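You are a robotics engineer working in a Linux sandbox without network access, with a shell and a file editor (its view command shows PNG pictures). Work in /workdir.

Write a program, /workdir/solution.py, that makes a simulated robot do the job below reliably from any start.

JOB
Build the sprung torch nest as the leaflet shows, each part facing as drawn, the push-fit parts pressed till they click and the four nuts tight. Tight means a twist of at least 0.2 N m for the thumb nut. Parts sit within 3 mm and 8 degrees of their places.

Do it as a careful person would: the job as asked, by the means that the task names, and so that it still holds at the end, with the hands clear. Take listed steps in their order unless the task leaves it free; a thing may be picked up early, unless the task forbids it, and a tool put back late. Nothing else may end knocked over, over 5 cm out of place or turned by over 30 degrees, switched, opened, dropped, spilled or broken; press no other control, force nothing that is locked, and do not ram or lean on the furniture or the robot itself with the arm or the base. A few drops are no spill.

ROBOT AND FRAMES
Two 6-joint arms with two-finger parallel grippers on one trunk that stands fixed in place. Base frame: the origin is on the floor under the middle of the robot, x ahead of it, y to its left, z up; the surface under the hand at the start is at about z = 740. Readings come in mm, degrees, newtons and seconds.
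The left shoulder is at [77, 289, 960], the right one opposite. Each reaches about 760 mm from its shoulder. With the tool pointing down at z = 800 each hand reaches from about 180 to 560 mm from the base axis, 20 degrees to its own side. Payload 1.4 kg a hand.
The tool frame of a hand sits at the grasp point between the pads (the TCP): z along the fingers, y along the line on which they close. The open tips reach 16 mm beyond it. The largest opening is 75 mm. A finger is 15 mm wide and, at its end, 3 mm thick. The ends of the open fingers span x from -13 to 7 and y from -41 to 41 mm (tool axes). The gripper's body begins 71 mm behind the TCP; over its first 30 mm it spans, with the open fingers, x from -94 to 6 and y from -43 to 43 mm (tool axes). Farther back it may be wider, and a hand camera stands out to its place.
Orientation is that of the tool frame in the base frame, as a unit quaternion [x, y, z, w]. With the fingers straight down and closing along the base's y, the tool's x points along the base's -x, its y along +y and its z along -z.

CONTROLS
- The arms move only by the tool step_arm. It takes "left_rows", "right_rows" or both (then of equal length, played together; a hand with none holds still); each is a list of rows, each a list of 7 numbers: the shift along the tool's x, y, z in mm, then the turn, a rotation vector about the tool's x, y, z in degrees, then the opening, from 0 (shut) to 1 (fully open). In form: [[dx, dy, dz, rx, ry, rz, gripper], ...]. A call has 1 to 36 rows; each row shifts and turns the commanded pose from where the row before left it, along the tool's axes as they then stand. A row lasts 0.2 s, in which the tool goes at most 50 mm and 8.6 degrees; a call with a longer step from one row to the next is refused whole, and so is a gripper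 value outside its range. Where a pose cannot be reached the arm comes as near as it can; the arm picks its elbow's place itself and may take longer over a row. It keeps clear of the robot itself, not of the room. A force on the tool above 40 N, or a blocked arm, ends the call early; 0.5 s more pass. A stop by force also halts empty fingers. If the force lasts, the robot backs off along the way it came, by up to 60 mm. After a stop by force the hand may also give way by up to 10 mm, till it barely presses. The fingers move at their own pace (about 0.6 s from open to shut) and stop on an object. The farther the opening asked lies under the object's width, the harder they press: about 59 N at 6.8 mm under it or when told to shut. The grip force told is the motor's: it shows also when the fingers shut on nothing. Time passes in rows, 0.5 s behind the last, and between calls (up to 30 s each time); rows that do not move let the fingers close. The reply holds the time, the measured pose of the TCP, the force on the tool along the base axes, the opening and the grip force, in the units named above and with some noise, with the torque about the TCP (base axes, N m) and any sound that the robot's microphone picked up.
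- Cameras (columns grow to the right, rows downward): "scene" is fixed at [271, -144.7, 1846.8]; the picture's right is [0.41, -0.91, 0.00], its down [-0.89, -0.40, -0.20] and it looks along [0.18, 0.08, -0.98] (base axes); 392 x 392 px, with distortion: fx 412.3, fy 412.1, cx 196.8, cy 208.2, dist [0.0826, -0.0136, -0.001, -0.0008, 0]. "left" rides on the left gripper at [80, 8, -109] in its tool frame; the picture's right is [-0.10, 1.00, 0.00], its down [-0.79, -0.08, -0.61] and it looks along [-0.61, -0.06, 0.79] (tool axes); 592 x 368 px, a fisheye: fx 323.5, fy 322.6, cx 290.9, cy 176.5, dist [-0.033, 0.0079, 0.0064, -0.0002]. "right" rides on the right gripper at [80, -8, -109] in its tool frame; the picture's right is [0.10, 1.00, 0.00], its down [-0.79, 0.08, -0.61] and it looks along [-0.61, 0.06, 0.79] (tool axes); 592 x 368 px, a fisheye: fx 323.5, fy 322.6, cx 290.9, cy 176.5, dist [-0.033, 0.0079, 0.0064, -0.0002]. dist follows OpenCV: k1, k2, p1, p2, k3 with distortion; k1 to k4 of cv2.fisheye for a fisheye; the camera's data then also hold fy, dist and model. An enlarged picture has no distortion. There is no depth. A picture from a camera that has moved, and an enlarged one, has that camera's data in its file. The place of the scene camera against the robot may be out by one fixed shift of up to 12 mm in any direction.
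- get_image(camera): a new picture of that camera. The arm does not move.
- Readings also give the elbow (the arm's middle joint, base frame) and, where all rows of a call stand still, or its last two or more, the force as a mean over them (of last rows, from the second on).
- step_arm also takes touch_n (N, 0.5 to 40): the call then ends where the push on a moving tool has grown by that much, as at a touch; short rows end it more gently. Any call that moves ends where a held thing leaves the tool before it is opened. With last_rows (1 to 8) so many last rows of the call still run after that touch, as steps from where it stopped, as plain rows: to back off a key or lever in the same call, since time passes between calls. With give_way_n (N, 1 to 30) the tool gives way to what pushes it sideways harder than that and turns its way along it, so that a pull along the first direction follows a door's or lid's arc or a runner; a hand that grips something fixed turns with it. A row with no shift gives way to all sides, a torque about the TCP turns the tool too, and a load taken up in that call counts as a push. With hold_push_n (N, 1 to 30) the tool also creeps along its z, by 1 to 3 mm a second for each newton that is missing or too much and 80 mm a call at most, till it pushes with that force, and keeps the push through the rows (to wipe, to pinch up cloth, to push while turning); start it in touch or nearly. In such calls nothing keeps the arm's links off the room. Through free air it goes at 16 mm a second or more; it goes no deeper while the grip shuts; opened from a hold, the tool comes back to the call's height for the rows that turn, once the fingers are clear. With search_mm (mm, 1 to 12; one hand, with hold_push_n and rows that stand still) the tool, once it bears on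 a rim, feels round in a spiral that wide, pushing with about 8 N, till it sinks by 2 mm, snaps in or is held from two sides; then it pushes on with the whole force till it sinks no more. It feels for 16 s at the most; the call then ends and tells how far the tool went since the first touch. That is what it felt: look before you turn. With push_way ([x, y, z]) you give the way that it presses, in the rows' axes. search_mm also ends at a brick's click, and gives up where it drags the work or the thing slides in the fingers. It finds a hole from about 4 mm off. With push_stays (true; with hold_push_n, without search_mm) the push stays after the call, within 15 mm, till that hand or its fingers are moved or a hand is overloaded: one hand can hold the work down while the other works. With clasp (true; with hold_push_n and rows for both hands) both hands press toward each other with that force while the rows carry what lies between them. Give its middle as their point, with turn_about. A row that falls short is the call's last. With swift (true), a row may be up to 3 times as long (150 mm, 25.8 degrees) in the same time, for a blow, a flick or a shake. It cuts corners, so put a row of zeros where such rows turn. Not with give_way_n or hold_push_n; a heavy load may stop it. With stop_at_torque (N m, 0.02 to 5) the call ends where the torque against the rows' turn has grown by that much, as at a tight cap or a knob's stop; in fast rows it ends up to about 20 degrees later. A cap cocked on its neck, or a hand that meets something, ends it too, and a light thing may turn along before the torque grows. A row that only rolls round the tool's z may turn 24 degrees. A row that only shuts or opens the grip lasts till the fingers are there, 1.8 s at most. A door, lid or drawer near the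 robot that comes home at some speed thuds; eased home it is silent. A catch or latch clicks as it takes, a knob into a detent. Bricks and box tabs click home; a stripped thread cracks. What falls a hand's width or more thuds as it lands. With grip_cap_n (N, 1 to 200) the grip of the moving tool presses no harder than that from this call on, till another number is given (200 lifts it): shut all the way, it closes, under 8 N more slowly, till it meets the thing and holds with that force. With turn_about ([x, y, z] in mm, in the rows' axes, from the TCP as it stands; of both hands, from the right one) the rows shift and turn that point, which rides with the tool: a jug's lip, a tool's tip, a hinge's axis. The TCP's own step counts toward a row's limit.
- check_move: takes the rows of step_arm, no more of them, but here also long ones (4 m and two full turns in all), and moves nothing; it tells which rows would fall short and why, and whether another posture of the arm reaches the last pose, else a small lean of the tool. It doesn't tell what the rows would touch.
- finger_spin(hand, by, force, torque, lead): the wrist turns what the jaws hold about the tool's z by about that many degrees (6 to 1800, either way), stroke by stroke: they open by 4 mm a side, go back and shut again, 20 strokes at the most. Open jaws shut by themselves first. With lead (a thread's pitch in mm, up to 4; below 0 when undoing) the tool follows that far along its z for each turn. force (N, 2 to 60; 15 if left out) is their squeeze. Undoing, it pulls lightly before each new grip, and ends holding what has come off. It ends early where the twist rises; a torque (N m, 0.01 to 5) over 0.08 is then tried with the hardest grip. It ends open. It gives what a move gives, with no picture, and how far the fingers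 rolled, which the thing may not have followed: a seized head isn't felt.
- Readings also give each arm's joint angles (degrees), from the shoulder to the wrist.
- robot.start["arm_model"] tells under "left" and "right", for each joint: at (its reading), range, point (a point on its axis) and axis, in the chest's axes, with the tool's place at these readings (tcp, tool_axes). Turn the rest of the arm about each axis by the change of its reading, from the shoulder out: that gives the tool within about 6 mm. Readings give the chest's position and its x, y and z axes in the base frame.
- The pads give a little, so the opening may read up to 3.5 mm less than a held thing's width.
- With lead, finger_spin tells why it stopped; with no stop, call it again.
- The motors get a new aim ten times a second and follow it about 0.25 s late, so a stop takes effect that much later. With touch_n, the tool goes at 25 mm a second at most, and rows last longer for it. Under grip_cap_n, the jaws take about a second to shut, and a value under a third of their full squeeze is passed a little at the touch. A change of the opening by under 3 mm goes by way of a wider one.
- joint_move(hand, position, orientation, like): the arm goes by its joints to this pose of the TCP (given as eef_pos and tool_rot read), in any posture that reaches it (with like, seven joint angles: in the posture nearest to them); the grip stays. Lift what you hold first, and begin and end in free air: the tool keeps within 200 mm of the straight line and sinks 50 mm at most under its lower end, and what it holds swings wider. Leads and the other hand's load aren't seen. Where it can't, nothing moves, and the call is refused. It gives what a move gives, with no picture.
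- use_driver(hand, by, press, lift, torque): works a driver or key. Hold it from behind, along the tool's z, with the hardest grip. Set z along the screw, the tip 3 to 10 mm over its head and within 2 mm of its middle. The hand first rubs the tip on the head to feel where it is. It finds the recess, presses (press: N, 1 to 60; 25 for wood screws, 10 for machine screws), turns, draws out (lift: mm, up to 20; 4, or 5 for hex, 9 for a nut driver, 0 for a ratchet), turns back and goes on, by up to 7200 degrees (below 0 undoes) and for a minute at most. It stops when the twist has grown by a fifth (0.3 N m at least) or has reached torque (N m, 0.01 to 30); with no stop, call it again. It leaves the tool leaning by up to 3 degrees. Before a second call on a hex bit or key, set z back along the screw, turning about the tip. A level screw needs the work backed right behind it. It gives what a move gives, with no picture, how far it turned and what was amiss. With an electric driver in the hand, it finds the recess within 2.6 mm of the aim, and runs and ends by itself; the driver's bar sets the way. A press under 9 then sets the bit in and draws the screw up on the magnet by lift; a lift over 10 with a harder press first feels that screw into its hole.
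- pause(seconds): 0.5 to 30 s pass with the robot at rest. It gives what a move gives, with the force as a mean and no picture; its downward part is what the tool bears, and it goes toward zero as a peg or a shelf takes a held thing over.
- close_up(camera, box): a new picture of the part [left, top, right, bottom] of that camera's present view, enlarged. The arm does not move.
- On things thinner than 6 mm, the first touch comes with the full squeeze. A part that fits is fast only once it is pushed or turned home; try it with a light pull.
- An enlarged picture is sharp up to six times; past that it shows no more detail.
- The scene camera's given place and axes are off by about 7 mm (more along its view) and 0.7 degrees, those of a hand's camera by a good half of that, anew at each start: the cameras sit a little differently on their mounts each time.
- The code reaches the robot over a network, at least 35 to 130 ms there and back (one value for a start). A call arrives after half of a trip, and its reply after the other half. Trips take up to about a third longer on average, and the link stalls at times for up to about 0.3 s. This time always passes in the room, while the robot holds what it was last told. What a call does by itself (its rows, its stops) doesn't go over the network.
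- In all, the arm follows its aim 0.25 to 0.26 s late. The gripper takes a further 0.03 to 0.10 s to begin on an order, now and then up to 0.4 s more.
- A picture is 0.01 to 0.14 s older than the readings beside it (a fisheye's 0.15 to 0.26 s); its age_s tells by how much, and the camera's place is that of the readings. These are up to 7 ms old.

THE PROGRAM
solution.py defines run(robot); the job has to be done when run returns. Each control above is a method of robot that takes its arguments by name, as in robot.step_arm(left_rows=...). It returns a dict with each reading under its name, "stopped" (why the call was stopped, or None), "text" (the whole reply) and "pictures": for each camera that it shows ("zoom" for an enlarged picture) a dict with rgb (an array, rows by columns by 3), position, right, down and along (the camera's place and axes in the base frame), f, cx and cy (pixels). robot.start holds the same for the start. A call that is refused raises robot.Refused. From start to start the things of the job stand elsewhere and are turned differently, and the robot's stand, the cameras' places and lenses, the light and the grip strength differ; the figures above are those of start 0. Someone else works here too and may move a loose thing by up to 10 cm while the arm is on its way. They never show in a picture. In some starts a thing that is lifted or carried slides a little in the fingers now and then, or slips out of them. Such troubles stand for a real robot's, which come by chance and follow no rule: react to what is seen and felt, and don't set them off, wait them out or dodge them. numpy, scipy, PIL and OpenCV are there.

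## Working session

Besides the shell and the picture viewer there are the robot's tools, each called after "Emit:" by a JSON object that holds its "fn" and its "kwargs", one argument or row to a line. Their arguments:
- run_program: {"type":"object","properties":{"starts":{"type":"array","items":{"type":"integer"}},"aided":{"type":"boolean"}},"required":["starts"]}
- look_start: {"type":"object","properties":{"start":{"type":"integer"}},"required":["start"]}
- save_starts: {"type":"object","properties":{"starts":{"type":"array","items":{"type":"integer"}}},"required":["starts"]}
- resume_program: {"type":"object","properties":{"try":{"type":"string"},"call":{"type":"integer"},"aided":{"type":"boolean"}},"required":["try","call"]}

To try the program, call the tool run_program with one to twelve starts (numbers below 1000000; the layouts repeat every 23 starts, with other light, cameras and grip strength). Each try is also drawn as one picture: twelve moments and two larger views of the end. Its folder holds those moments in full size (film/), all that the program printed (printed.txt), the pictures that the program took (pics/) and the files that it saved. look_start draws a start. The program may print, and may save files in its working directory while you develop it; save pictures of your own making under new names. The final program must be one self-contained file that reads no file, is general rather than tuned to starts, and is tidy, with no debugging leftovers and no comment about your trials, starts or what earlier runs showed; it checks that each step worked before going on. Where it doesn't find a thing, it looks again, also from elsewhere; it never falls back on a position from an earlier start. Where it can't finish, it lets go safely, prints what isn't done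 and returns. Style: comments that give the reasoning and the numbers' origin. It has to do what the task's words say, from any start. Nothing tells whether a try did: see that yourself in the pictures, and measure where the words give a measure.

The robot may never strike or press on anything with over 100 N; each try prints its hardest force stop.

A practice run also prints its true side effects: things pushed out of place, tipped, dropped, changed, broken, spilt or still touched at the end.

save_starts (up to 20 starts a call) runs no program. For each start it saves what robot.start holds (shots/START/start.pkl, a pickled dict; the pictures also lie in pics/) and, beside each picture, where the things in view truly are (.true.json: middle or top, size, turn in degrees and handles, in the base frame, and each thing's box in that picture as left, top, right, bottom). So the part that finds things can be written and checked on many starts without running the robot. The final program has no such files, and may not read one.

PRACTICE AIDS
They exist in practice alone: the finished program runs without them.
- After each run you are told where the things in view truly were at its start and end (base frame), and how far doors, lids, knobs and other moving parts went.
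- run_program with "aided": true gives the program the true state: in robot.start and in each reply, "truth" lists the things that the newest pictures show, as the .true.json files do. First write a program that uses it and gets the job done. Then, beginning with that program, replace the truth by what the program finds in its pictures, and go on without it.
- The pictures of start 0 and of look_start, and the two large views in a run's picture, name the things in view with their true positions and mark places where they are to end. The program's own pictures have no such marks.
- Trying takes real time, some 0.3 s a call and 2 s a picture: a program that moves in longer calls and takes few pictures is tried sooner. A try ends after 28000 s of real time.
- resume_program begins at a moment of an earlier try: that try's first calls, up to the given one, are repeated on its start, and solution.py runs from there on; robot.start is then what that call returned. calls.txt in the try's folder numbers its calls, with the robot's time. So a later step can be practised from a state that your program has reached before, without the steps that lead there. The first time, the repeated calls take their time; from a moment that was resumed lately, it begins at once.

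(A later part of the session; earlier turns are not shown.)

View /workdir/v/b.png

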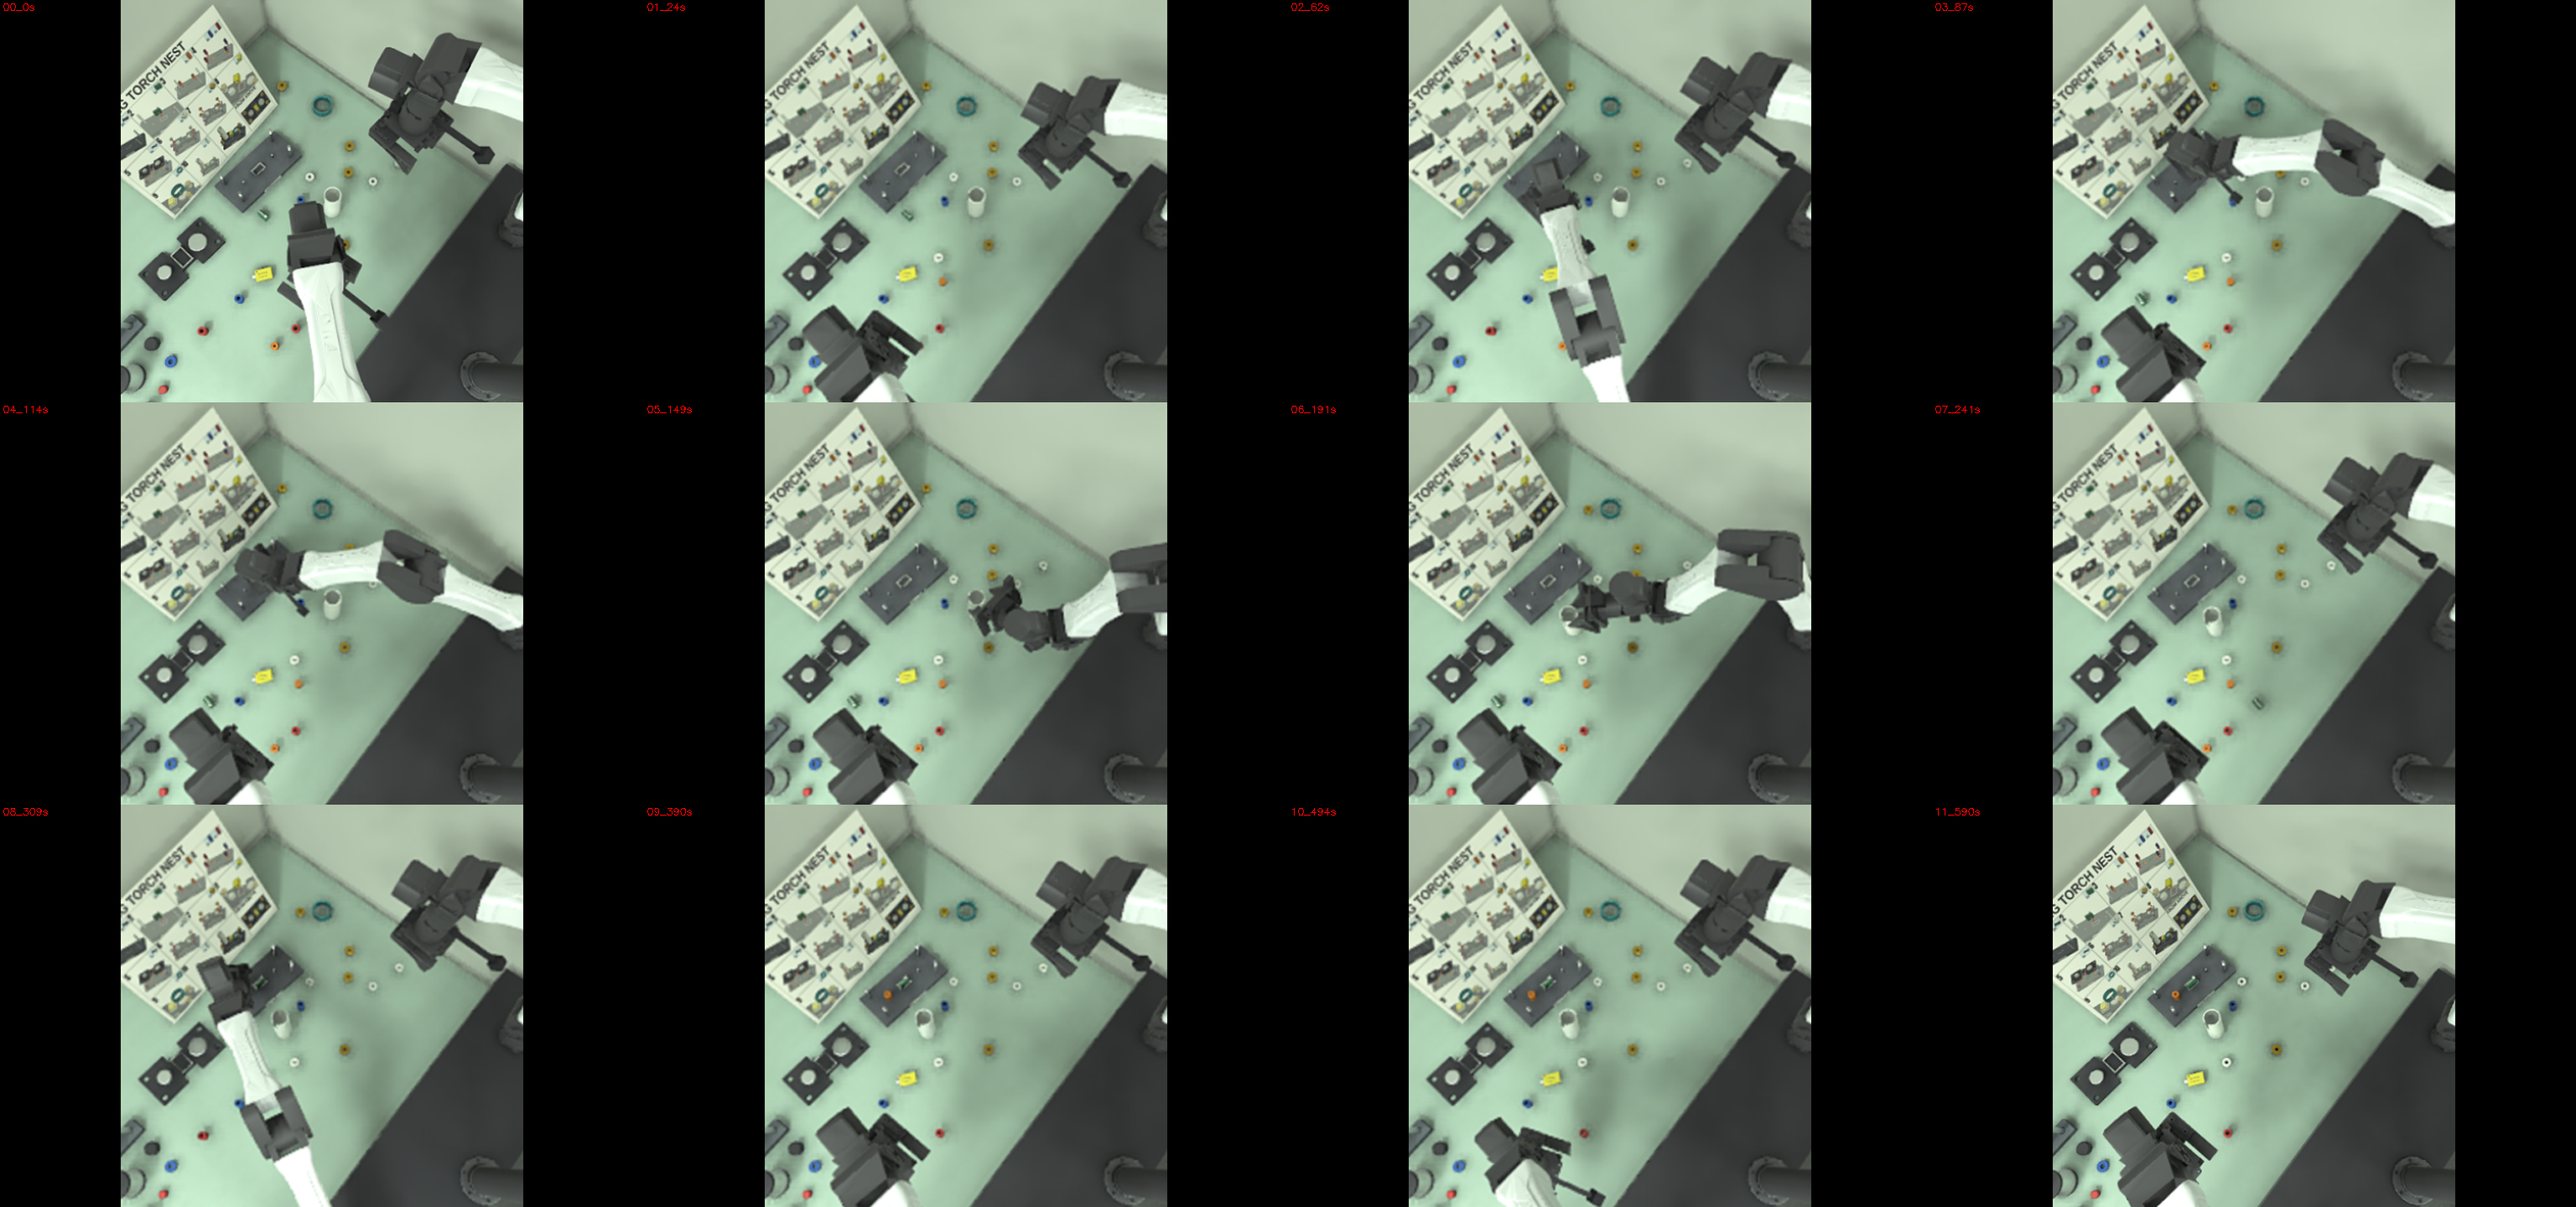

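```bash
cd /workdir; cat src/60_world.py
```

```text
# ---------------------------------------------------------------- the bench, and plans to move things on it

class Thing:
    """A part. Its pose T is in the room's frame while it is loose, and in the base's once it is fitted."""

    def __init__(self, kind, T, fitted=False):
        self.kind, self.T, self.fitted = kind, T, fitted
        self.looked_at = False          # till then its place is rough and its facing unknown
        self.lead = 0.0                 # by how much the pictures so far prefer this facing to the opposite one
        self.home = False               # fitted and checked
        self.clicked = self.retaken = False
        self.put_by = self.staged = 0   # how often it was moved out of the way, and put down to be taken anew

    def free(self):
        """Whether any heading will do for a grasp, as far as is known."""
        return not (self.kind.faced and self.looked_at)


class Leg:
    """One carry: the arm, its grasp (by tilt and heading), the play between pads and part on the approach, the turn
    that the closing fingers give the part, and the part's pose at the end, in the base's frame if this is the last."""

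    def __init__(self, kind, arm, t, h, play, skew, end, last):
        self.arm, self.grasp, self.skew, self.end, self.last = arm, kind.grasps[t, h], skew, end, last
        self.width = kind.widths[h] if np.isfinite(kind.widths[h]) else np.nanmax(kind.widths)
        self.opening = min(arm.FULL, self.width + 2 * play)
        self.leeway = kind.leeway[0] if last else math.inf, 1 if FETCH[t] and kind is not TUBE else kind.leeway[1]

    def above(self, thing, up, back):
        """The tool's pose so far above the grasp, and so far back toward the camera's side."""
        T = thing.T @ pose(yaw=self.skew) @ self.grasp
        return shifted(T, up * UP + back * unit(T[:3, 0] * [1, 1, 0]))


def parking(side):
    """High beside the shoulder, where a resting hand is out of the other's way."""
    return pose((300, 270 if side == "left" else -270, 990), attitude(0, 8))


def excess(x, scale):
    return (np.maximum(x, 0) / scale) ** 2


class Bench:
    PLAY_OPEN, PLAY_RELEASE = 6.0, 3.5      # mm between a pad and the part, before a grasp and after it
    PLAY_TURN = 8.0                         # the same while the open hand swings back round a nut
    SPOTS = np.array([(x, y, TABLE) for x in range(300, 580, 25) for y in range(-350, 351, 25)], float)
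    HOVER = 22.0                            # mm above a grasp from where the part is looked at

    def __init__(self, arms, belief):
        self.arms, self.belief = arms, belief
        self.things = []
        self.nest, self.members = BASE, []      # the shape that the cameras look for, and the parts that are in it
        self.fence = None
        self.shunned = []               # the arms and tool poses that have led to trouble with the present part
        self.haul = None                # once planned, a list of the base's one move, or of none
        self.sorted_out = False         # whether the loose things are known to be in nobody's way

    def where(self, thing):
        return self.belief.base() @ thing.T if thing.fitted else thing.T

    def loose(self, kind):
        return [t for t in self.things if t.kind is kind and not t.fitted]

    def seated(self, kind, seat):
        return next((t for t in self.things if t.kind is kind and t.fitted and norm(t.T[:2, 3] - seat[:2, 3]) < 9), None)

    def settle(self, thing):
        """Notes that a part is home. Once four bushes have centred the plate, all such parts
        but the springs, which sit loosely, add their edges to the nest's shape."""
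        thing.home = True
        if sum(t.home and t.kind is BUSH for t in self.things) == 4:
            self.nest, self.members = base_shape(), [t for t in self.things if t.home and t.kind not in (RED, BLUE)]
            for member in self.members:
                self.nest.join(member.kind.shape, member.T[:3, 3])

    def standing(self, skip=None):
        """Shape and pose of everything on the bench."""
        return [(self.nest, self.belief.base())] + [(t.kind.shape, self.where(t)) for t in self.things if t is not skip and t not in self.members]

    def fence_in(self):
        """Walls and other people's things lie outside the outline of the kit and the shoulders."""
        P = [arm.links.foot[:2] for arm in self.arms]
        for shape, T in [(BASE, self.belief.base())] + [(t.kind.shape, self.where(t)) for t in self.things]:
            P += list(apply(T, np.vstack(shape.skins)[::5])[:, :2])
        self.fence = ConvexHull(np.array(P)).equations.astype(np.float32)

    def beyond(self, P):
        return (P[..., :2] @ self.fence[:, :2].T + self.fence[:, 2]).max(-1)

    def outreach(self, P):
        """How far points lie from the nearer shoulder, seen from above."""
        return np.min([np.linalg.norm((P - arm.links.foot - arm.errors()[Belief.SHIFT])[..., :2], axis=-1) for arm in self.arms], 0)

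    def gaps(self, P, skip=None, far=30.0):
        """Each point's distance from the bench and from what stands on it, up to far. Things count as
        solid down to the bench, so the way straight up from a free place is free too."""
        flat = P.reshape(-1, 3)
        gap = np.minimum(flat[:, 2] - TABLE, far)
        for shape, T in self.standing(skip):
            prisms = np.array(shape.prisms)
            extent = (np.hypot(np.abs(prisms[:, 0]) + prisms[:, 2], np.abs(prisms[:, 1]) + prisms[:, 3]) + prisms[:, 4]).max() + far
            near = np.flatnonzero(flat[:, 2] < T[2, 3] + prisms[:, 5].max() + far)
            near = near[(np.abs(flat[near, :2] - T[:2, 3]) < extent).all(1)]
            X, Y, Z = apply(inv(T), flat[near]).T
            for x, y, hx, hy, r, top in prisms:
                aside = np.hypot(np.maximum(np.abs(X - x) - hx, 0), np.maximum(np.abs(Y - y) - hy, 0)) - r
                gap[near] = np.minimum(gap[near], np.hypot(np.maximum(aside, 0), np.maximum(Z - top, 0)))
        return gap.reshape(P.shape[:-1])

    def strain(self, arm, poses):
        """A cost for each tool pose from the arm's posture alone; infinite where it can't be taken."""
        q = arm.joints(poses)
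        room, angles = Links.room(q), np.degrees(q)
        # A straight elbow places poorly, and the calibration holds best with the wrist near its middle.
        cost = 1.5 * excess(12 - room, 12) + 3 * excess(50 - angles[..., 2], 40) + excess(20 - angles[..., 2], 3)
        cost += excess(np.abs(angles[..., 4]), 70) + excess(np.abs(angles[..., 5]), 150)
        for other, T in self.shunned:
            alike = (poses[..., :3, :3] * T[:3, :3]).sum((-1, -2)) > 1 + 2 * math.cos(math.radians(20))
            cost += 3 * (other is arm) * alike * (np.linalg.norm(poses[..., :2, 3] - T[:2, 3], axis=-1) < 40)
        # The TCP, the camera, the gripper's body and the wrist keep off the resting hand and off the trunk,
        # whose upper front corner and clearances are those at which check_move finds the robot's body in the way.
        other, spare = parking("right" if arm.side == "left" else "left")[:2, 3], np.inf
        for point, clearance in (((0, 0, 0, 1), 65), ((88, 0, -118, 1), 55), ((-44, 0, -100, 1), 105), ((-44, 0, -240, 1), 105)):
            p = poses @ np.array(point)
            trunk = np.linalg.norm(np.maximum(np.abs(p[..., :3]) - [140, 160, 850], 0), axis=-1) - clearance
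            spare = np.minimum(np.minimum(spare, trunk), np.minimum(p[..., 0] - 178, np.linalg.norm(p[..., :2] - other, axis=-1) - 170))
        return np.where(np.minimum(room, spare) > 0, cost + excess(20 - spare, 10), np.inf)

    def crowding(self, arm, poses, opening, skip):
        """A cost for each of a list of tool poses from how near the hand comes to things."""
        points = hand_points(opening, arm.side)
        P = points @ poses[:, :3, :3].transpose(0, 2, 1).astype(np.float32) + poses[:, None, :3, 3].astype(np.float32)
        # The fingertips are placed to a millimetre or two, the rest of the hand is known less well.
        need = np.minimum(10, 0.06 * np.linalg.norm(points - PINCH, axis=1))
        gaps = self.gaps(P, skip, 18)
        spare = (gaps - need).min(1)
        outside = self.beyond(P[:, ::7]).max(1)
        cost = 2 * excess(7 - spare, 7) + 4 * excess(-spare, 2) + np.clip((outside + 10) / 12, 0, 2) + excess(outside - 15, 12)
        for tube in (t for t in self.loose(TUBE) if t is not skip):     # it is tall enough to hide the fingers from the camera
            X, Y, Z, _ = np.moveaxis(inv(tube.T) @ poses @ np.linspace((*PINCH, 1), (80, 0, -109, 1), 7).T, 1, 0)
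            cost += 3 * ((np.hypot(X, Y) < TUBE.radius + 8) & (Z < TUBE_TOP)).any(1)
        return np.where((gaps - 0.3 * need).min(1) > 0, cost, np.inf)

    def options(self, kind, T, rise, wanted=True, play=None, skip=None):
        """The cost of every wanted grasp [arm, tilt, heading] of a part at T, from which the hand also has
        to rise by so much. With play, the hand's room among the things counts too."""
        poses = T @ kind.grasps
        high = poses.copy()
        high[..., 2, 3] += rise
        cost = np.array([np.maximum(self.strain(arm, poses), self.strain(arm, high)) for arm in self.arms])
        cost = np.where(wanted, cost + (excess(TILTS - 25, 30) + excess(10 - TILTS, 20))[:, None] + FETCH, np.inf)
        widths = np.where(np.isnan(kind.widths), np.nanmin(kind.widths), kind.widths)
        for (arm, own), width in itertools.product(zip(self.arms, cost), np.unique(widths) if play else ()):
            pick = np.isfinite(own) & (widths == width)
            if pick.any():
                own[pick] += self.crowding(arm, poses[pick], min(arm.FULL, width + 2 * play), skip)
        return cost

    def ways_to_take(self, thing):
        """The cost of every grasp of a loose thing, with the play between pads and part and the skew that it goes with.
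        Where the arm can't square up to a far box, the closing fingers turn the box to suit them."""
        kind, best = thing.kind, None
        for skew in (0,) if kind is TUBE else (0, 5) if thing.free() else (0, 6, -6, 12, -12, 18, -18, 24, -24, 30, -30, 35, -35):
            play = self.PLAY_OPEN + kind.radius * math.sin(math.radians(abs(skew))) * (kind in (SWITCH, SENSOR)) / 2
            take = self.options(kind, thing.T @ pose(yaw=skew), self.HOVER, np.isfinite(kind.widths) | thing.free(), play, thing)
            take += 0 if thing.free() else kind.unsure
            if best is None or take.min() < best[0].min() - 1:
                best = take, play, skew
            if best[0].min() < 8:
                break
        return best

    def hardship(self, thing):
        return self.ways_to_take(thing)[0].min()

    def too_far(self, thing):
        """Low over the bench, the camera meets it at a tilt of 56 degrees, which ends the reach at about 710 mm.
        That can be mended for the parts that go into the tube or round it."""
        return thing.kind not in (PLATE, SENSOR, TUBE) and self.outreach(thing.T[:3, 3]) > 685 and self.hardship(thing) > 12

    def plan_rake(self, thing, wanted=FETCH):
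        """Held high up by a flat hand, the tube reaches 50 mm farther. Gives the way on which it best
        draws a part nearer when it is set over it, and the cost of each of its grasps for that."""
        kind, P, best = thing.kind, thing.T[:3, 3], (np.inf, None)
        rest = self.holding([t for t in self.things if t is not thing and t.kind is not TUBE])
        first = rest.options(TUBE, pose(P), kind.height + 20, wanted, 1)
        for heading in range(105, 256, 15):
            give = first
            for length in range(15, 91, 15):
                way = length * pose(yaw=heading)[:3, 0]
                give = np.maximum(give, rest.options(TUBE, pose(P + way), kind.height + 20, np.isfinite(give), 1))
                if np.isinf(give.min()) or rest.elbow_room(P[None] + way, None, fenced=False)[0] < max(kind.radius, TUBE.radius) + 6:
                    break
                cost = give.min() + self.outreach(P + way) / 20
                if length > 15 and cost < best[0]:
                    moved = copy.copy(thing)
                    moved.T = shifted(thing.T, way)
                    best = min(best, (cost + min(rest.hardship(moved), 20), (way, give)), key=lambda b: b[0])
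        if best[1] is None:
            raise Trouble(f"the {kind.name} lies out of reach")
        return best[1]

    def close_view(self, arm, thing):
        """A pose from which this arm sees a far part from near by, stretched much as it will be with the tube."""
        P = thing.T[:3, 3]
        heading = math.degrees(math.atan2(*(P - arm.links.foot)[1::-1]))
        # The picture's lower edge leaves the part in view up to a height of 64 mm and 0.58 of the way back.
        spots = [(back, up, heading + aside, tilt) for back in range(20, 161, 20) for up in range(50, 65 + int(0.58 * back), 20)
                 for aside in (-20, 0, 20) for tilt in (40, 50)]
        poses = np.array([shifted(pose(P) @ grasp(up, h, tilt), -back * pose(yaw=h)[:3, 0]) for back, up, h, tilt in spots])
        cost = self.strain(arm, poses) + self.crowding(arm, poses, arm.FULL, None) + np.linalg.norm(poses[:, :3, 3] - P, axis=1) / 15
        if np.isinf(cost.min()):
            raise Trouble(f"no hand gets a close look at the {thing.kind.name}")
        return poses[cost.argmin()]

    def haul_way(self):
        """How the bare base had better be moved, or None: a far post may leave no reach to swing
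        round its nut. The way stays well within the 50 mm that a thing may be out of place."""
        def awkward(way):
            moved = self.holding([Thing(kind, seat, True) for kind in (PLATE, BUSH, NUT) for seat in kind.seats])
            moved.belief = copy.deepcopy(self.belief)
            moved.belief.x[48:50] += way[:2]
            nuts = sorted(moved.things[-4:], key=lambda nut: self.outreach(moved.where(nut)[:3, 3]))
            return max(moved.plan_strokes(nut)[0] for nut in nuts[2:])
        if self.haul is None and not any(t.fitted for t in self.things):
            ways = [38 * pose(yaw=a)[:3, 0] for a in range(135, 226, 15)] if awkward(0 * UP) > 13 else []
            self.haul = sorted(ways, key=lambda way: awkward(way) + len(self.in_path(way)))[:1]
        return self.haul[0] if self.haul else None

    def in_path(self, way):
        """The loose things that the base would come near to on this way."""
        def gap(thing):
            X, Y, _ = apply(inv(shifted(self.belief.base(), way)) @ thing.T, thing.kind.shape.edges[:, :3]).T
            return np.maximum(np.abs(X) - 110, np.abs(Y) - 52).min()
        return [t for t in self.things if gap(t) < 15]

    def effort(self, leg, thing):
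        """The cost of this one grasp, where the thing now stands."""
        T = leg.above(thing, 0, 0)[None]
        return (self.strain(leg.arm, T) + self.crowding(leg.arm, T, leg.opening, thing))[0]

    def plan(self, thing, seat, hovering=None, give=None):
        """The next carry that brings a loose thing to its seat: straight there if one grasp suits both ends well,
        else to a free spot where it can be taken anew, turned or by the other arm. With no seat, it is put by for later.
        give: the costs of its grasps at the seat, if they are known and its facing there doesn't matter."""
        kind, free, (take, play, skew) = thing.kind, thing.free(), self.ways_to_take(thing)
        take += [[[2 * (hovering not in (None, arm))]] for arm in self.arms]      # the other arm would have to look anew
        if seat is None:
            cost, choice = self.stage(thing, take)
        else:
            free = free or give is not None
            if give is None:
                give = self.options(kind, self.belief.base() @ seat, kind.depth + 15, (np.isfinite(kind.widths) | free) & ~FETCH, self.PLAY_RELEASE, thing)
                give += excess(TILTS - 30, 6)[:, None]      # a flat hand sees the seat edge on and misjudges how far it is
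                elbows = np.degrees([arm.joints(self.belief.base() @ seat @ kind.grasps)[..., 2] for arm in self.arms])
                give += excess(36 - elbows, 7)              # the look at the seat may yet ask for 10 mm more reach
            there = give.min(2, keepdims=True) if free else give
            direct = take + there
            a, t, h = np.unravel_index(direct.argmin(), direct.shape)
            twist = HEADINGS[give[a, t].argmin()] - HEADINGS[h] if free else 0
            cost, choice = direct.min(), (a, t, h, seat @ pose(yaw=twist), True)
            detour = 3 * 2 ** thing.staged      # another grasp costs time and is one more chance of a slip
            if cost > take.min() + give.min() + detour:
                staged, first = self.stage(thing, take, there + kind.unsure)
                if staged + detour < cost:
                    cost, choice = staged, first
        if not np.isfinite(cost):
            raise Trouble(f"no hand can bring the {kind.name} to its place")
        a, t, h, end, last = choice
        return Leg(kind, self.arms[a], t, h, play, skew, end, last)

    def stage(self, thing, take, give=None):
        """The best carry to a free spot, with the cost of this carry and of the next. A part that is put by
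        has to be in reach beside the finished nest, and leaves the middle of the bench free."""
        kind, free, put_by = thing.kind, thing.free(), give is None
        give = np.where(np.isfinite(kind.widths) & ~FETCH, kind.unsure, np.inf) + np.zeros(take.shape) if put_by else give
        ends = [c.min(2, keepdims=True) + 0 * HEADINGS if free else c for c in (take, give)]

        def both_legs(there):
            return (ends[0] + there).min() + (ends[1] + there).min()

        spots = []
        for p, room in zip(self.SPOTS, self.elbow_room(self.SPOTS, thing)):
            if room > min(kind.radius, 50) + 12 and np.isfinite(take.min()):
                there = self.options(kind, pose(p), self.HOVER)
                cramped = excess(kind.radius + 60 + put_by * kind.height / 2 - room, 40) + norm(p - thing.T[:3, 3]) / 1000
                cramped += put_by * (excess(200 - abs(p[1]), 140) + excess(230 - norm(p - self.belief.base()[:3, 3]), 30))
                spots += [(both_legs(np.roll(there, -k, 2)) + cramped, cramped, p, k) for k in range(1 if free else len(HEADINGS))]
        best, tried = (np.inf, None), 0
        for rough, cramped, p, k in sorted(spots, key=lambda s: s[0]):
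            if rough >= best[0] or tried >= (25 if best[1] else 150):
                break
            T = pose(p, yaw=HEADINGS[k])
            if self.elbow_room(apply(T, kind.shape.edges[::12, :3]), thing).min() < 12:
                continue
            tried += 1
            there = self.options(kind, T, self.HOVER, np.isfinite(ends).any(0), self.PLAY_OPEN, thing)
            if both_legs(there) + cramped < best[0]:
                a, t, h = np.unravel_index((ends[0] + there).argmin(), there.shape)
                first = take[a, t].argmin() if free else h
                best = both_legs(there) + cramped, (a, t, first, T @ pose(yaw=HEADINGS[h] - HEADINGS[first]), False)
        return best

    def holding(self, things):
        """The same bench with these things on it instead."""
        other = copy.copy(self)
        other.things, other.nest, other.members = things, BASE, []
        return other

    def in_the_way(self):
        """A loose thing that had better be put by now, or None: the nest would wall it in
        before its turn comes, or it stands where the hand must go to take another."""
        loose = [t for t in self.things if not t.fitted]
        for thing in [] if self.sorted_out else loose:
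            step = LEAFLET.index(thing.kind)
            built = [Thing(kind, seat, True) for kind in LEAFLET[:step + (len(thing.kind.seats) > 1)] for seat in kind.seats]
            # The survey's places may be 10 mm off, so the part is taken to stand that much nearer to the nest.
            nearer = Thing(thing.kind, shifted(thing.T, 10 * unit((self.belief.base() - thing.T)[:3, 3])))
            later = self.holding(built + [t for t in loose if t is not thing and LEAFLET.index(t.kind) >= step]).hardship(nearer)
            if later > 3:
                ways = [(0 if self.too_far(thing) else self.hardship(thing), thing)]
                for other in loose:
                    if other.kind is not PLATE and 0 < norm((other.T - thing.T)[:3, 3]) < 220 and ways[0][0] > 6:
                        ways.append((2 + max(self.hardship(other), self.holding([t for t in self.things if t is not other]).hardship(thing)), other))
                cost, mover = min(ways, key=lambda way: way[0])
                log('  way', thing.kind.name, thing.T[:2, 3], round(later, 1), round(ways[0][0], 1), mover.kind.name, round(cost, 1))  #D
                if cost + 2 < later and mover.put_by < 4:
                    mover.put_by += 1
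                    return mover
        self.sorted_out = True
        return None

    def easiest(self, kind, seat):
        """The loose part of a kind that is best fetched for this seat, 100 mm of way counting as one point.
        One that is stuck on the seat comes first."""
        def cost(thing):
            way = norm((thing.T - self.belief.base() @ seat)[:2, 3])
            return -1 if way < 15 else min(self.hardship(thing), 99) + way / 100
        if not self.loose(kind):
            raise Missing(f"no {kind.name} is to be seen")
        return min(self.loose(kind), key=cost)

    def refuge(self, arm, thing, grip, wanted=None):
        """A free spot where the arm can set down the thing that it holds so, or else the place that it came from.
        It keeps out of the arm's way to the wanted thing."""
        room = self.elbow_room(self.SPOTS, thing) - thing.kind.radius
        ends = np.array([pose(p, yaw=yaw) for p in self.SPOTS[room > 12] for yaw in HEADINGS])
        if len(ends):
            tools = ends @ inv(grip)
            cost = self.strain(arm, tools) + np.linalg.norm(tools[:, :3, 3] - arm.tool()[:3, 3], axis=1) / 300
            cost += np.repeat(excess(60 - room[room > 12], 40), len(HEADINGS))
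            if wanted:
                across = unit(np.cross(UP, wanted.T[:3, 3] - arm.links.foot))
                cost += excess(130 - np.abs((ends - wanted.T)[:, :3, 3] @ across), 60)
            good = np.argsort(cost)[:150]
            cost = cost[good] + self.crowding(arm, tools[good], arm.width + 2 * self.PLAY_OPEN, thing)
            if np.isfinite(cost.min()):
                return ends[good[cost.argmin()]]
        return thing.T

    def plan_strokes(self, nut):
        """The cost, the arm, the tilt and the headings, running clockwise, of the best stroke to turn a nut with."""
        top = self.where(nut)
        cost = np.maximum(*(self.options(NUT, shifted(top, -UP * down), 25, ~FETCH, self.PLAY_TURN, nut) for down in (0, 10)))
        best = (np.inf, None, None, None)
        for n in range(4, 16):
            windows = np.array([np.roll(cost, -k, 2) for k in range(n)])
            # Short strokes mean many new grips.
            score = windows.mean(0) + 0.3 * windows.max(0) + 50 / (n - 1)
            if score.min() < best[0]:
                a, t, h = np.unravel_index(score.argmin(), score.shape)
                best = score.min(), self.arms[a], TILTS[t], HEADINGS[h] + np.linspace(10 * (n - 1), 0, 1 + math.ceil(10 * (n - 1) / 7.5))
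        return best

    def viewpoints(self, P):
        """Arms and tool poses, best first, that look at a point from above with the fingers well short of it."""
        turns = np.array([pose(R=attitude(h, t)) for h in HEADINGS for t in TILTS[:8]])
        found = []
        for arm, distance in itertools.product(self.arms, (240, 290, 350)):
            poses, mount = turns.copy(), arm.mount()
            poses[:, :3, 3] = P - turns[:, :3, :3] @ (mount[:3, 3] + distance * mount[:3, 2])
            cost = self.strain(arm, poses) + distance / 60 + 2 * excess(turns[:, 2, 2] + 0.97, 0.1)
            good = np.argsort(cost)[:12]
            cost = cost[good] + self.crowding(arm, poses[good], arm.FULL, None)
            found += [(c, arm, T) for c, T in zip(cost, poses[good]) if np.isfinite(c)]
        views = []
        for _, arm, T in sorted(found, key=lambda view: view[0]):
            if all(norm(T[:3, 3] - other[:3, 3]) > 70 for _, other in views):
                views.append((arm, T))
        return views

    def elbow_room(self, P, skip, fenced=True):
        """How far each point lies, seen from above, from the other things and inside the fence."""
        room = 15 - self.beyond(P) if fenced else np.inf
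        for shape, T in self.standing(skip):
            X, Y, _ = apply(inv(T), P).T
            for x, y, hx, hy, r, _ in shape.prisms:
                room = np.minimum(room, np.hypot(np.maximum(np.abs(X - x) - hx, 0), np.maximum(np.abs(Y - y) - hy, 0)) - r)
        return room

    def route(self, arm, goal, opening, held=None, grip=None, aloft=False):
        """Joints, one set a row, that take the hand up, across at the lowest clear height and down to goal, and the
        row from which on the fingers are free to change to this opening. Aloft, it crosses 60 mm higher and stays up."""
        widths = [arm.width] if held else np.linspace(arm.width, opening, 1 + int(abs(opening - arm.width) / 8 + 0.8))
        points = np.vstack([hand_points(width, arm.side) for width in widths])
        if held:
            r, steps = held.kind.radius, np.linspace(-1, 1, 3 + int(held.kind.radius / 5))
            disc = [(r * x, r * y, z) for x in steps for y in steps for z in (0, held.kind.height) if math.hypot(x, y) <= 1]
            points = np.vstack([points, apply(grip, disc)])
        start, last = arm.tool(), arm.joints(goal[None])[0]
        if Links.room(last) < -2:
            raise Trouble(f"a pose is out of the {arm.side} arm's reach")
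        for z in np.arange(min(start[2, 3], goal[2, 3]), TABLE + 330, 15):
            tops = [shifted(T, UP * max(0, z - T[2, 3])) for T in (start, goal)]
            a, b = Links.confine(arm.joints(np.array(tops)))
            way = max(norm(tops[1][:3, 3] - tops[0][:3, 3]), 330 * np.abs(b - a).max())
            poses = np.array([arm.tool(q) for q in np.linspace(a, b, 2 + int(way / 12))])
            # The arm cuts corners and sags on the way: it needs up to 20 mm more room between the ends.
            ends = np.minimum(np.arange(len(poses)), np.arange(len(poses))[::-1])
            if self.fence is None or (self.gaps(np.array([apply(T, points) for T in poses]), held).min(1) >= np.minimum(20, 4 + 5 * ends)).all():
                break
        if aloft:
            tops = [shifted(T, UP * max(0, min(z + 60, TABLE + 200) - T[2, 3])) for T in tops]
            a, b = Links.confine(arm.joints(np.array(tops)))
            goal, last = tops[1], b
        up = arm.line(tops[0], 18) if tops[0][2, 3] > start[2, 3] + 1 else np.zeros((0, 6))
        down = arm.line(goal, 18, tops[1]) if tops[1][2, 3] > goal[2, 3] + 1 else last[None]
        s = np.linspace(0, 1, 3 + max(len(widths), int(way / (18 if arm.weight else 32))))[1:, None]
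        return np.vstack([up, a + (b - a) * (s + s * s * (3 - 2 * s)) / 2, down]), len(up) + 2 * bool(len(up))
```

```bash
cd /workdir; cat src/80_work.py | head -330
```

```text
# ---------------------------------------------------------------- picking and fitting

class Fitting:
    """Brings the part in the hand onto its seat. The fits have about half a millimetre of play, less than
    any one move of these arms is good for, so the hand looks, feels for the mouth and looks again."""

    def __init__(self, job, leg):
        self.job, self.arm, self.end, self.kind = job, leg.arm, leg.end, job.held.kind

    def tool_at(self, height):
        return self.job.belief.base() @ shifted(self.end, UP * height) @ inv(self.job.grip)

    def point(self):
        return (self.arm.tool() @ self.job.grip)[:3, 3]

    def offset(self):
        return inv(self.end) @ inv(self.job.belief.base()) @ self.arm.tool() @ self.job.grip

    def miss(self):
        """How far the part is aside from the mouth, clear above it, and askew."""
        off = self.offset()
        return norm(off[:2, 3]), off[2, 3] - self.kind.depth, math.degrees(norm(unturn(off)))

    def look(self, touching=True):
        job, depth = self.job, self.kind.depth
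        _, job.grip = job.eyes.sight(self.arm, apply(self.end, [(0, 0, depth), (0, 0, max(0, depth - 20))]), job.held, job.grip, touching)
        log('  seen', mmdeg(self.offset()), 'clear', round(self.miss()[1], 1), ['snap'] * self.arm.clicked)  #D
        return self.miss()

    def rests(self, clear):
        """The part lies on the mouth, which tells its distance from the camera better than its size does."""
        arm, job = self.arm, self.job
        ray = unit(self.point() - arm.camera()[:3, 3])
        step = (np.clip(clear, -1.0, 0.0) - clear) * ray[2] / (ray[2] ** 2 + 0.1)
        job.grip = inv(arm.tool()) @ shifted(arm.tool() @ job.grip, step * ray)
        log('  rests', round(step, 1))  #D

    def enter(self):
        arm, depth = self.arm, self.kind.depth
        hover = depth + 10 + self.kind.height / 8       # a tall part can slide far in the fingers
        if self.kind is PLATE and abs(self.job.grip[1, 1]) > 0.7:
            # Held lengthwise, the plate hides the base till the posts come through, so the first look is from beside it.
            T = self.tool_at(hover)
            self.job.go(arm, shifted(T, 60 * T[:3, 1] * np.sign(T[:3, 1] @ (arm.links.foot - T[:3, 3]))))
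            self.look(False)
        self.job.go(arm, self.tool_at(hover))
        arm.clicked, last, pecks = False, "hover", 0
        for _ in range(11):
            if arm.clicked:
                return
            aside, clear, askew = self.look(last != "hover")
            if last != "hover" and aside < min(6, depth / 2) and clear < -min(5.5, 0.7 * depth):
                return
            if arm.joints(self.tool_at(depth)[None])[0, 2] < 0.75 * Links.STRAIGHT:
                raise Trouble(f"held so, the {self.kind.name} does not reach its seat")
            if last == "peck" and (aside < 1.2 and clear < 2 or aside < 4 and clear < -1.2):    # caught in the chamfer, perhaps
                log('  harder')  #D
                arm.follow(arm.line(shifted(arm.tool(), -UP * min(7, depth + clear)), 1.5), force=-7 * UP)
                last = "push"
                continue
            if last != "hover" and aside < 8 and -2 < clear < 7 and self.kind is not PLATE:
                self.rests(clear)
                aside, clear, askew = self.miss()
            if aside > 7 or askew > 2.2 or not -3 < clear < 16:
                if clear < 4:
                    arm.glide(arm.line(shifted(arm.tool(), UP * (7 - clear)), 3))
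                arm.glide(arm.line(self.tool_at(depth + 8), 2))
                last = "hover"
            else:
                log('  peck')  #D
                arm.peck(self.point(), (self.tool_at(depth) @ self.job.grip)[:3, 3], (3, 2, 4)[pecks % 3], 4)
                last, pecks = "peck", pecks + 1
        raise Trouble(f"the {self.kind.name} does not go on")

    def lower(self):
        arm = self.arm
        if not arm.clicked:
            arm.follow(arm.line(self.tool_at(-1), 4 if self.kind.depth > 20 else 2), force=-3 * UP)
            log('  down', mmdeg(self.offset()), arm.reply[arm.side + '_wrist_force'], ['snap'] * arm.clicked)  #D
            if self.offset()[2, 3] > max(16, self.kind.depth - 14):        # a bush may rest on the plate, 8 mm up
                raise Trouble(f"the {self.kind.name} does not slide down its post")

    def lower_plate(self):
        """The bushes' chamfers take up only 1.5 mm, so the holes are centred on the posts before the plate rests."""
        arm, corners = self.arm, np.c_[POSTS, np.zeros(4)]
        arm.glide(arm.line(self.tool_at(8), 3))
        for _ in range(5):
            self.look()
            worst = np.linalg.norm((apply(self.offset(), corners) - corners)[:, :2], axis=1).max()
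            log('  worst %.1f' % worst)  #D
            if worst < 1.1:
                break
            arm.trim(self.tool_at(7), self.point())
        down = np.linalg.solve(arm.rates(self.point())[:, arm.FINE], -UP)
        arm.creep(np.outer(np.linspace(0, self.offset()[2, 3] + 2, 12), down), np.r_[np.zeros(8), np.linspace(0, arm.weight, 4)])

    def press(self, forces):
        arm = self.arm
        for force in forces:
            with suppress(Stopped):     # the jolt as a part goes home can trip the force limit
                if arm.clicked or not arm.press(self.point(), force):
                    return
            log('  pressed', force, mmdeg(self.offset()), arm.reply[arm.side + '_wrist_force'], ['snap'] * arm.clicked)  #D

    def wriggle(self):
        """Pressed alone, a bush locks on the rim of a hole that is off centre. Turned to and fro, it pushes the plate into line."""
        arm = self.arm
        for force in (7, 10, 13):
            if self.offset()[2, 3] < 2.5:
                return
            arm.ease()
            P, T = pose(self.point()), arm.tool()
            swings = [shifted(P @ pose(yaw=7 * math.sin(k * math.pi / 4)) @ inv(P) @ T, -UP * k / 6) for k in range(1, 25)]
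            with suppress(Stopped):     # the jolt as it slides home
                arm.press(self.point(), force)
                arm.follow(Links.confine(arm.joints(np.array(swings))), force=-force * UP)
            arm.ease()
            arm.follow([arm.q] * 3, force=-3 * UP)
            log('  wriggled', force, mmdeg(self.offset()), arm.reply[arm.side + '_wrist_force'])  #D

    def click(self):
        """Presses till the part clicks. If it doesn't, the fingertips may bear on the socket, so they take hold higher."""
        arm, job = self.arm, self.job
        for again in range(3):
            if again:
                log('  regrip')  #D
                arm.ease()
                if self.look()[1] > -2:
                    raise Trouble(f"the {self.kind.name} has not gone in")
                part = arm.tool() @ job.grip
                arm.set_opening(arm.width + 1.5 + 2 * Bench.PLAY_RELEASE)
                arm.glide(arm.line(shifted(arm.tool(), UP * 3), 1))
                arm.set_opening(0)
                job.grip = inv(arm.tool()) @ part
            self.press((7, 11, 15, 19, 23))
            if arm.clicked:
                return


class Job:
    # The nut's twist as read in N m. The joints' friction shows as up to 0.23 of it, so 0.5 leaves more than the 0.2 asked.
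    # A weak grip slips before that, but not below FIRM.
    TIGHT, FIRM = 0.5, 0.38

    def __init__(self, robot):
        self.robot, self.belief = robot, Belief()
        self.arms = [Arm(robot, side, self.belief) for side in ("left", "right")]
        self.bench = Bench(self.arms, self.belief)
        self.eyes = Eyes(robot, self.arms, self.bench, self.go)
        self.busy = self.arms[0]            # the arm that moved last
        self.held = self.grip = None        # the thing in that hand, and its pose in the tool's frame
        self.last_seen = None               # the place of a part that has gone missing
        self.heading_for = None             # the goal of the last long move

    def go(self, arm, goal, opening=None):
        """Takes one hand to goal over the things on the bench, once the other is out of the way."""
        for other in self.arms:
            if other is not arm and norm(other.tool()[:3, 3] - parking(other.side)[:3, 3]) > 40:
                self.travel(other, parking(other.side))
        self.heading_for = goal
        self.travel(arm, goal, opening, self.held)

    def travel(self, arm, goal, opening=None, held=None):
        self.busy = arm
        if arm.q[2] < Links.STRAIGHT < arm.joints(goal[None])[0, 2] / 2:
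            log('  aloft', np.degrees(arm.q).round())  #D
            arm.glide(self.bench.route(arm, goal, arm.width, held, self.grip, aloft=True)[0])
            arm.rest(6)
        path, wait = self.bench.route(arm, goal, arm.width if opening is None else opening, held, self.grip)
        arm.glide(path, opening, wait)

    def missing(self, thing):
        """Strikes a part off the list, so that it is looked for anew."""
        self.bench.things.remove(thing)
        self.last_seen = self.bench.where(thing)[:3, 3] * [1, 1, 0] + TABLE * UP
        return Missing(f"the {thing.kind.name} is not where it should be")

    def approach(self, thing, seat, give=None):
        """Looks at a thing from above the grasp that the plan gives, till plan and picture agree. None if it lies too far."""
        kind, bench, arm = thing.kind, self.bench, None
        if not thing.looked_at and (kind is TUBE or bench.hardship(thing) > 10) and not self.eyes.inspect(thing):
            raise self.missing(thing)
        for _ in range(6):
            if bench.too_far(thing):
                return None
            leg = bench.plan(thing, seat, arm, give)
            arm, before, known, effort = leg.arm, thing.T, thing.looked_at, bench.effort(leg, thing)
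            log('leg', kind.name, arm.side, 'last' if leg.last else leg.end[:2, 3], describe(arm, thing.T @ leg.grasp), describe(arm, (self.belief.base() if leg.last else np.eye(4)) @ leg.end @ leg.grasp))  #D
            hover = leg.above(thing, bench.HOVER + (0 if known else 8), 8)
            if arm.miss(hover) > 16:
                self.go(arm, hover, min(arm.FULL, leg.opening + 14))
            # From so near, the tube may have only white walls behind it; it has just been measured anyway.
            if not self.eyes.locate(arm, thing) and kind is not TUBE:
                raise self.missing(thing)
            moved = inv(before) @ thing.T
            if norm(moved[:3, 3]) < 10 and abs(yaw_of(moved)) < 15 and (known or not kind.faced) and bench.effort(leg, thing) <= effort + 2:
                return leg
        raise Trouble(f"the pictures do not agree on where the {kind.name} is")

    def rake(self, thing):
        """Sets the tube over a far part and draws it nearer. The flat hand can't see the tube's foot,
        so it measures the part before, from nearly the same posture. A nut leaves 4 mm of play."""
        bench, height = self.bench, thing.kind.height
        way, give = bench.plan_rake(thing)
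        a, tube = give.min((1, 2)).argmin(), bench.easiest(TUBE, TUBE.seats[0])
        arm, give[1 - a] = self.arms[a], np.inf
        log('rake', thing.kind.name, arm.side, way, give.min())  #D
        self.go(arm, bench.close_view(arm, thing), arm.FULL)
        arm.rest()
        if not self.eyes.locate(arm, thing):
            raise self.missing(thing)
        way, give = bench.plan_rake(thing, FETCH & np.isfinite(give.min((1, 2), keepdims=True)))
        leg = self.approach(tube, inv(self.belief.base()) @ pose(thing.T[:3, 3]), give)
        self.pick(tube, leg)
        if not leg.last:
            tube.staged += 1
            self.put_down(leg.end)
            return
        over, tube.staged = self.belief.base() @ leg.end, 0

        def tool_at(step):
            return shifted(over, step) @ inv(self.grip)

        def foot():
            return (arm.tool() @ self.grip)[:3, 3]

        self.go(arm, tool_at(UP * (height + 20)))
        arm.rest()
        grip = self.eyes.in_hand(arm, tube, self.grip)
        self.grip = self.grip if grip is None else grip
        arm.glide(arm.line(tool_at(UP * (height + 13)), 2))
        for _ in range(3):
            log('  over', foot() - over[:3, 3], np.degrees(arm.q).round(), spy(self, 1))  #D
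            if norm((foot() - over[:3, 3])[:2]) < 0.9:
                break
            arm.trim(tool_at(UP * (height + 10)), foot())
        arm.follow(arm.line(tool_at(UP * 2), 1.5))
        for sway in (2, 3.5, 5):
            log('  set', foot() - over[:3, 3], spy(self, 1))  #D
            if foot()[2] - over[2, 3] < 9:
                break
            arm.peck(foot(), np.r_[over[:2, 3], foot()[2]], sway, 1)
            arm.follow(arm.line(tool_at(UP * 2), 1.5))
        else:
            raise Trouble(f"the tube does not go over the {thing.kind.name}")
        arm.follow(arm.line(tool_at(UP * 3 + way), 2.5))
        log('  drawn', foot() - over[:3, 3], spy(self, 1))  #D
        way -= unit(way) * np.clip(17.6 - thing.kind.radius, 2, 5)      # back by the play, so that the tube rises clear of the part
        arm.glide(arm.line(tool_at(UP * 3 + way), 1))
        arm.glide(arm.line(tool_at(UP * (height + 20) + way), 2.5))
        thing.T = shifted(thing.T, way)
        self.put_down(bench.refuge(arm, tube, self.grip, thing))
        if not self.eyes.inspect(thing):
            raise self.missing(thing)

    def haul(self, way):
        """Takes the bare base by its pocket and slides it this way. The pull leans upward, along
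        the hand, as the wrist is too soft for a level one; it lifts less than the payload, and grows till the base follows."""
        bench, seat, self.bench.haul = self.bench, POCKET.seats[0], []
        W = self.belief.base() @ seat
        cost = np.maximum(*(bench.options(POCKET, shifted(W, s * way), 25, np.isfinite(POCKET.widths) & ~FETCH, bench.PLAY_OPEN) for s in (0, 1)))
        cost += 4 * ((W @ POCKET.grasps)[..., :3, 1] @ unit(way)) ** 2
        a, t, h = np.unravel_index(cost.argmin(), cost.shape)
        if not np.isfinite(cost.min()):
            return
        arm, hold, force = self.arms[a], seat @ POCKET.grasps[t, h], 7
        log('haul', way, arm.side, describe(arm, self.belief.base() @ hold), cost.min())  #D
        self.go(arm, shifted(self.belief.base() @ hold, UP * 25), POCKET.widths[h] + 2 * bench.PLAY_OPEN)
        for height in (9, -4):
            self.eyes.sight(arm, seat[None, :3, 3])
            arm.follow(arm.line(shifted(self.belief.base() @ hold, UP * height), 2), force=-2 * UP * (height < 0))
        arm.grasp(POCKET.name, POCKET.widths[h])
        start, left = arm.tool(), norm(way)
        while left > 3 and force < 18:
            arm.follow(arm.line(shifted(start, way - unit(way) * max(0, left - 7)), 2), force=force * unit(way) + min(force, 12) * UP)
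            before, left = left, norm(way) - (arm.tool() - start)[:3, 3] @ unit(way)
            force += 0.8 * (before - left < 3)
            log('  hauled', round(left, 1), force, mmdeg(inv(start) @ arm.tool()), arm.reply[arm.side + '_wrist_force'], spy(self, 1))  #D
        arm.ease()
        self.belief.put_base(arm.tool() @ inv(start) @ self.belief.base(), (4, 4, 0.05))
        arm.set_opening(POCKET.widths[h] + 2 * bench.PLAY_OPEN)
        arm.glide(arm.line(shifted(arm.tool(), UP * 25), 6))
        self.eyes.sight(arm, seat[None, :3, 3])

    def close_in(self, thing, leg):
        """Brings the open fingers round a part and looks whether they are right. Tips that bite only
        a part's upper edge squeeze it out like a pip. Low ones at worst meet the socket, so they do at a pinch."""
        arm, (below, above) = leg.arm, leg.leeway
        arm.glide(arm.line(leg.above(thing, 12, 7), 8), leg.opening)
        arm.glide(arm.line(leg.above(thing, 0, 0), 3))
        for trims in range(7):
            arm.rest()
            grip = self.eyes.in_hand(arm, thing, inv(arm.tool()) @ thing.T)
            if grip is not None:
                thing.T = pose((arm.tool() @ grip)[:3, 3], thing.T[:3, :3])
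            elif thing.kind is not TUBE:
                raise self.missing(thing)
            goal, pinch = leg.above(thing, 0, 0), apply(arm.tool(), PINCH)
            aside, ahead, high = np.array([goal[:3, 1], np.cross(goal[:3, 1], UP), UP]) @ (pinch - apply(goal, PINCH))
            log('  at grasp', mmdeg(inv(goal) @ arm.tool()), np.array([aside, ahead, high]))  #D
            if abs(aside) < 3 and -2.2 < ahead < 4 and high < above and (high > -below or trims > 4):
                return
            # At full stretch a trim shares out what it can't mend, so tips that stay high are aimed lower each time.
            arm.trim(shifted(goal, UP * (np.clip(above - 2.5, -0.3 * below, 0) - max(0, trims - 1) * (high >= above))), pinch)
        raise Trouble(f"the fingers do not come to the {thing.kind.name}")

    def pick(self, thing, leg):
        arm, kind = leg.arm, thing.kind
        self.close_in(thing, leg)
        if kind is PLATE:               # its socket's wall is only 6 mm high, so the tips go right down beside it
            arm.follow(arm.line(leg.above(thing, -3, 0), 1), force=-2 * UP)
        # Lengthwise, a pad may pass the sensor's connector and meet its case.
        arm.grasp(kind.name, leg.width, 40.6 if kind is SENSOR and leg.width > 40 else leg.width)
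        self.held, self.grip = thing, inv(arm.tool()) @ thing.T @ pose(yaw=leg.skew)
        self.grip[1, 3] = inv(leg.grasp)[1, 3] * (arm.width > leg.width - 5)        # the pads have centred it
        if kind is PLATE:
            arm.weight, arm.burden = PLATE_WEIGHT, self.grip[:3, 3]
            arm.ease()

    def release(self, T, fitted=False):
        arm, thing, self.held = self.busy, self.held, None
        thing.fitted, thing.T, arm.weight = fitted, T, 0.0
        thing.looked_at &= thing.kind is not TUBE       # no near look would show how its slot has turned meanwhile
        arm.ease()
        arm.set_opening(arm.FULL if thing.kind is TUBE else arm.width + 1.5 + 2 * self.bench.PLAY_RELEASE)

    def put_down(self, end):
        arm, thing = self.busy, self.held
        self.go(arm, shifted(end @ inv(self.grip), UP * 14))
        grip = self.eyes.in_hand(arm, thing, self.grip)
```

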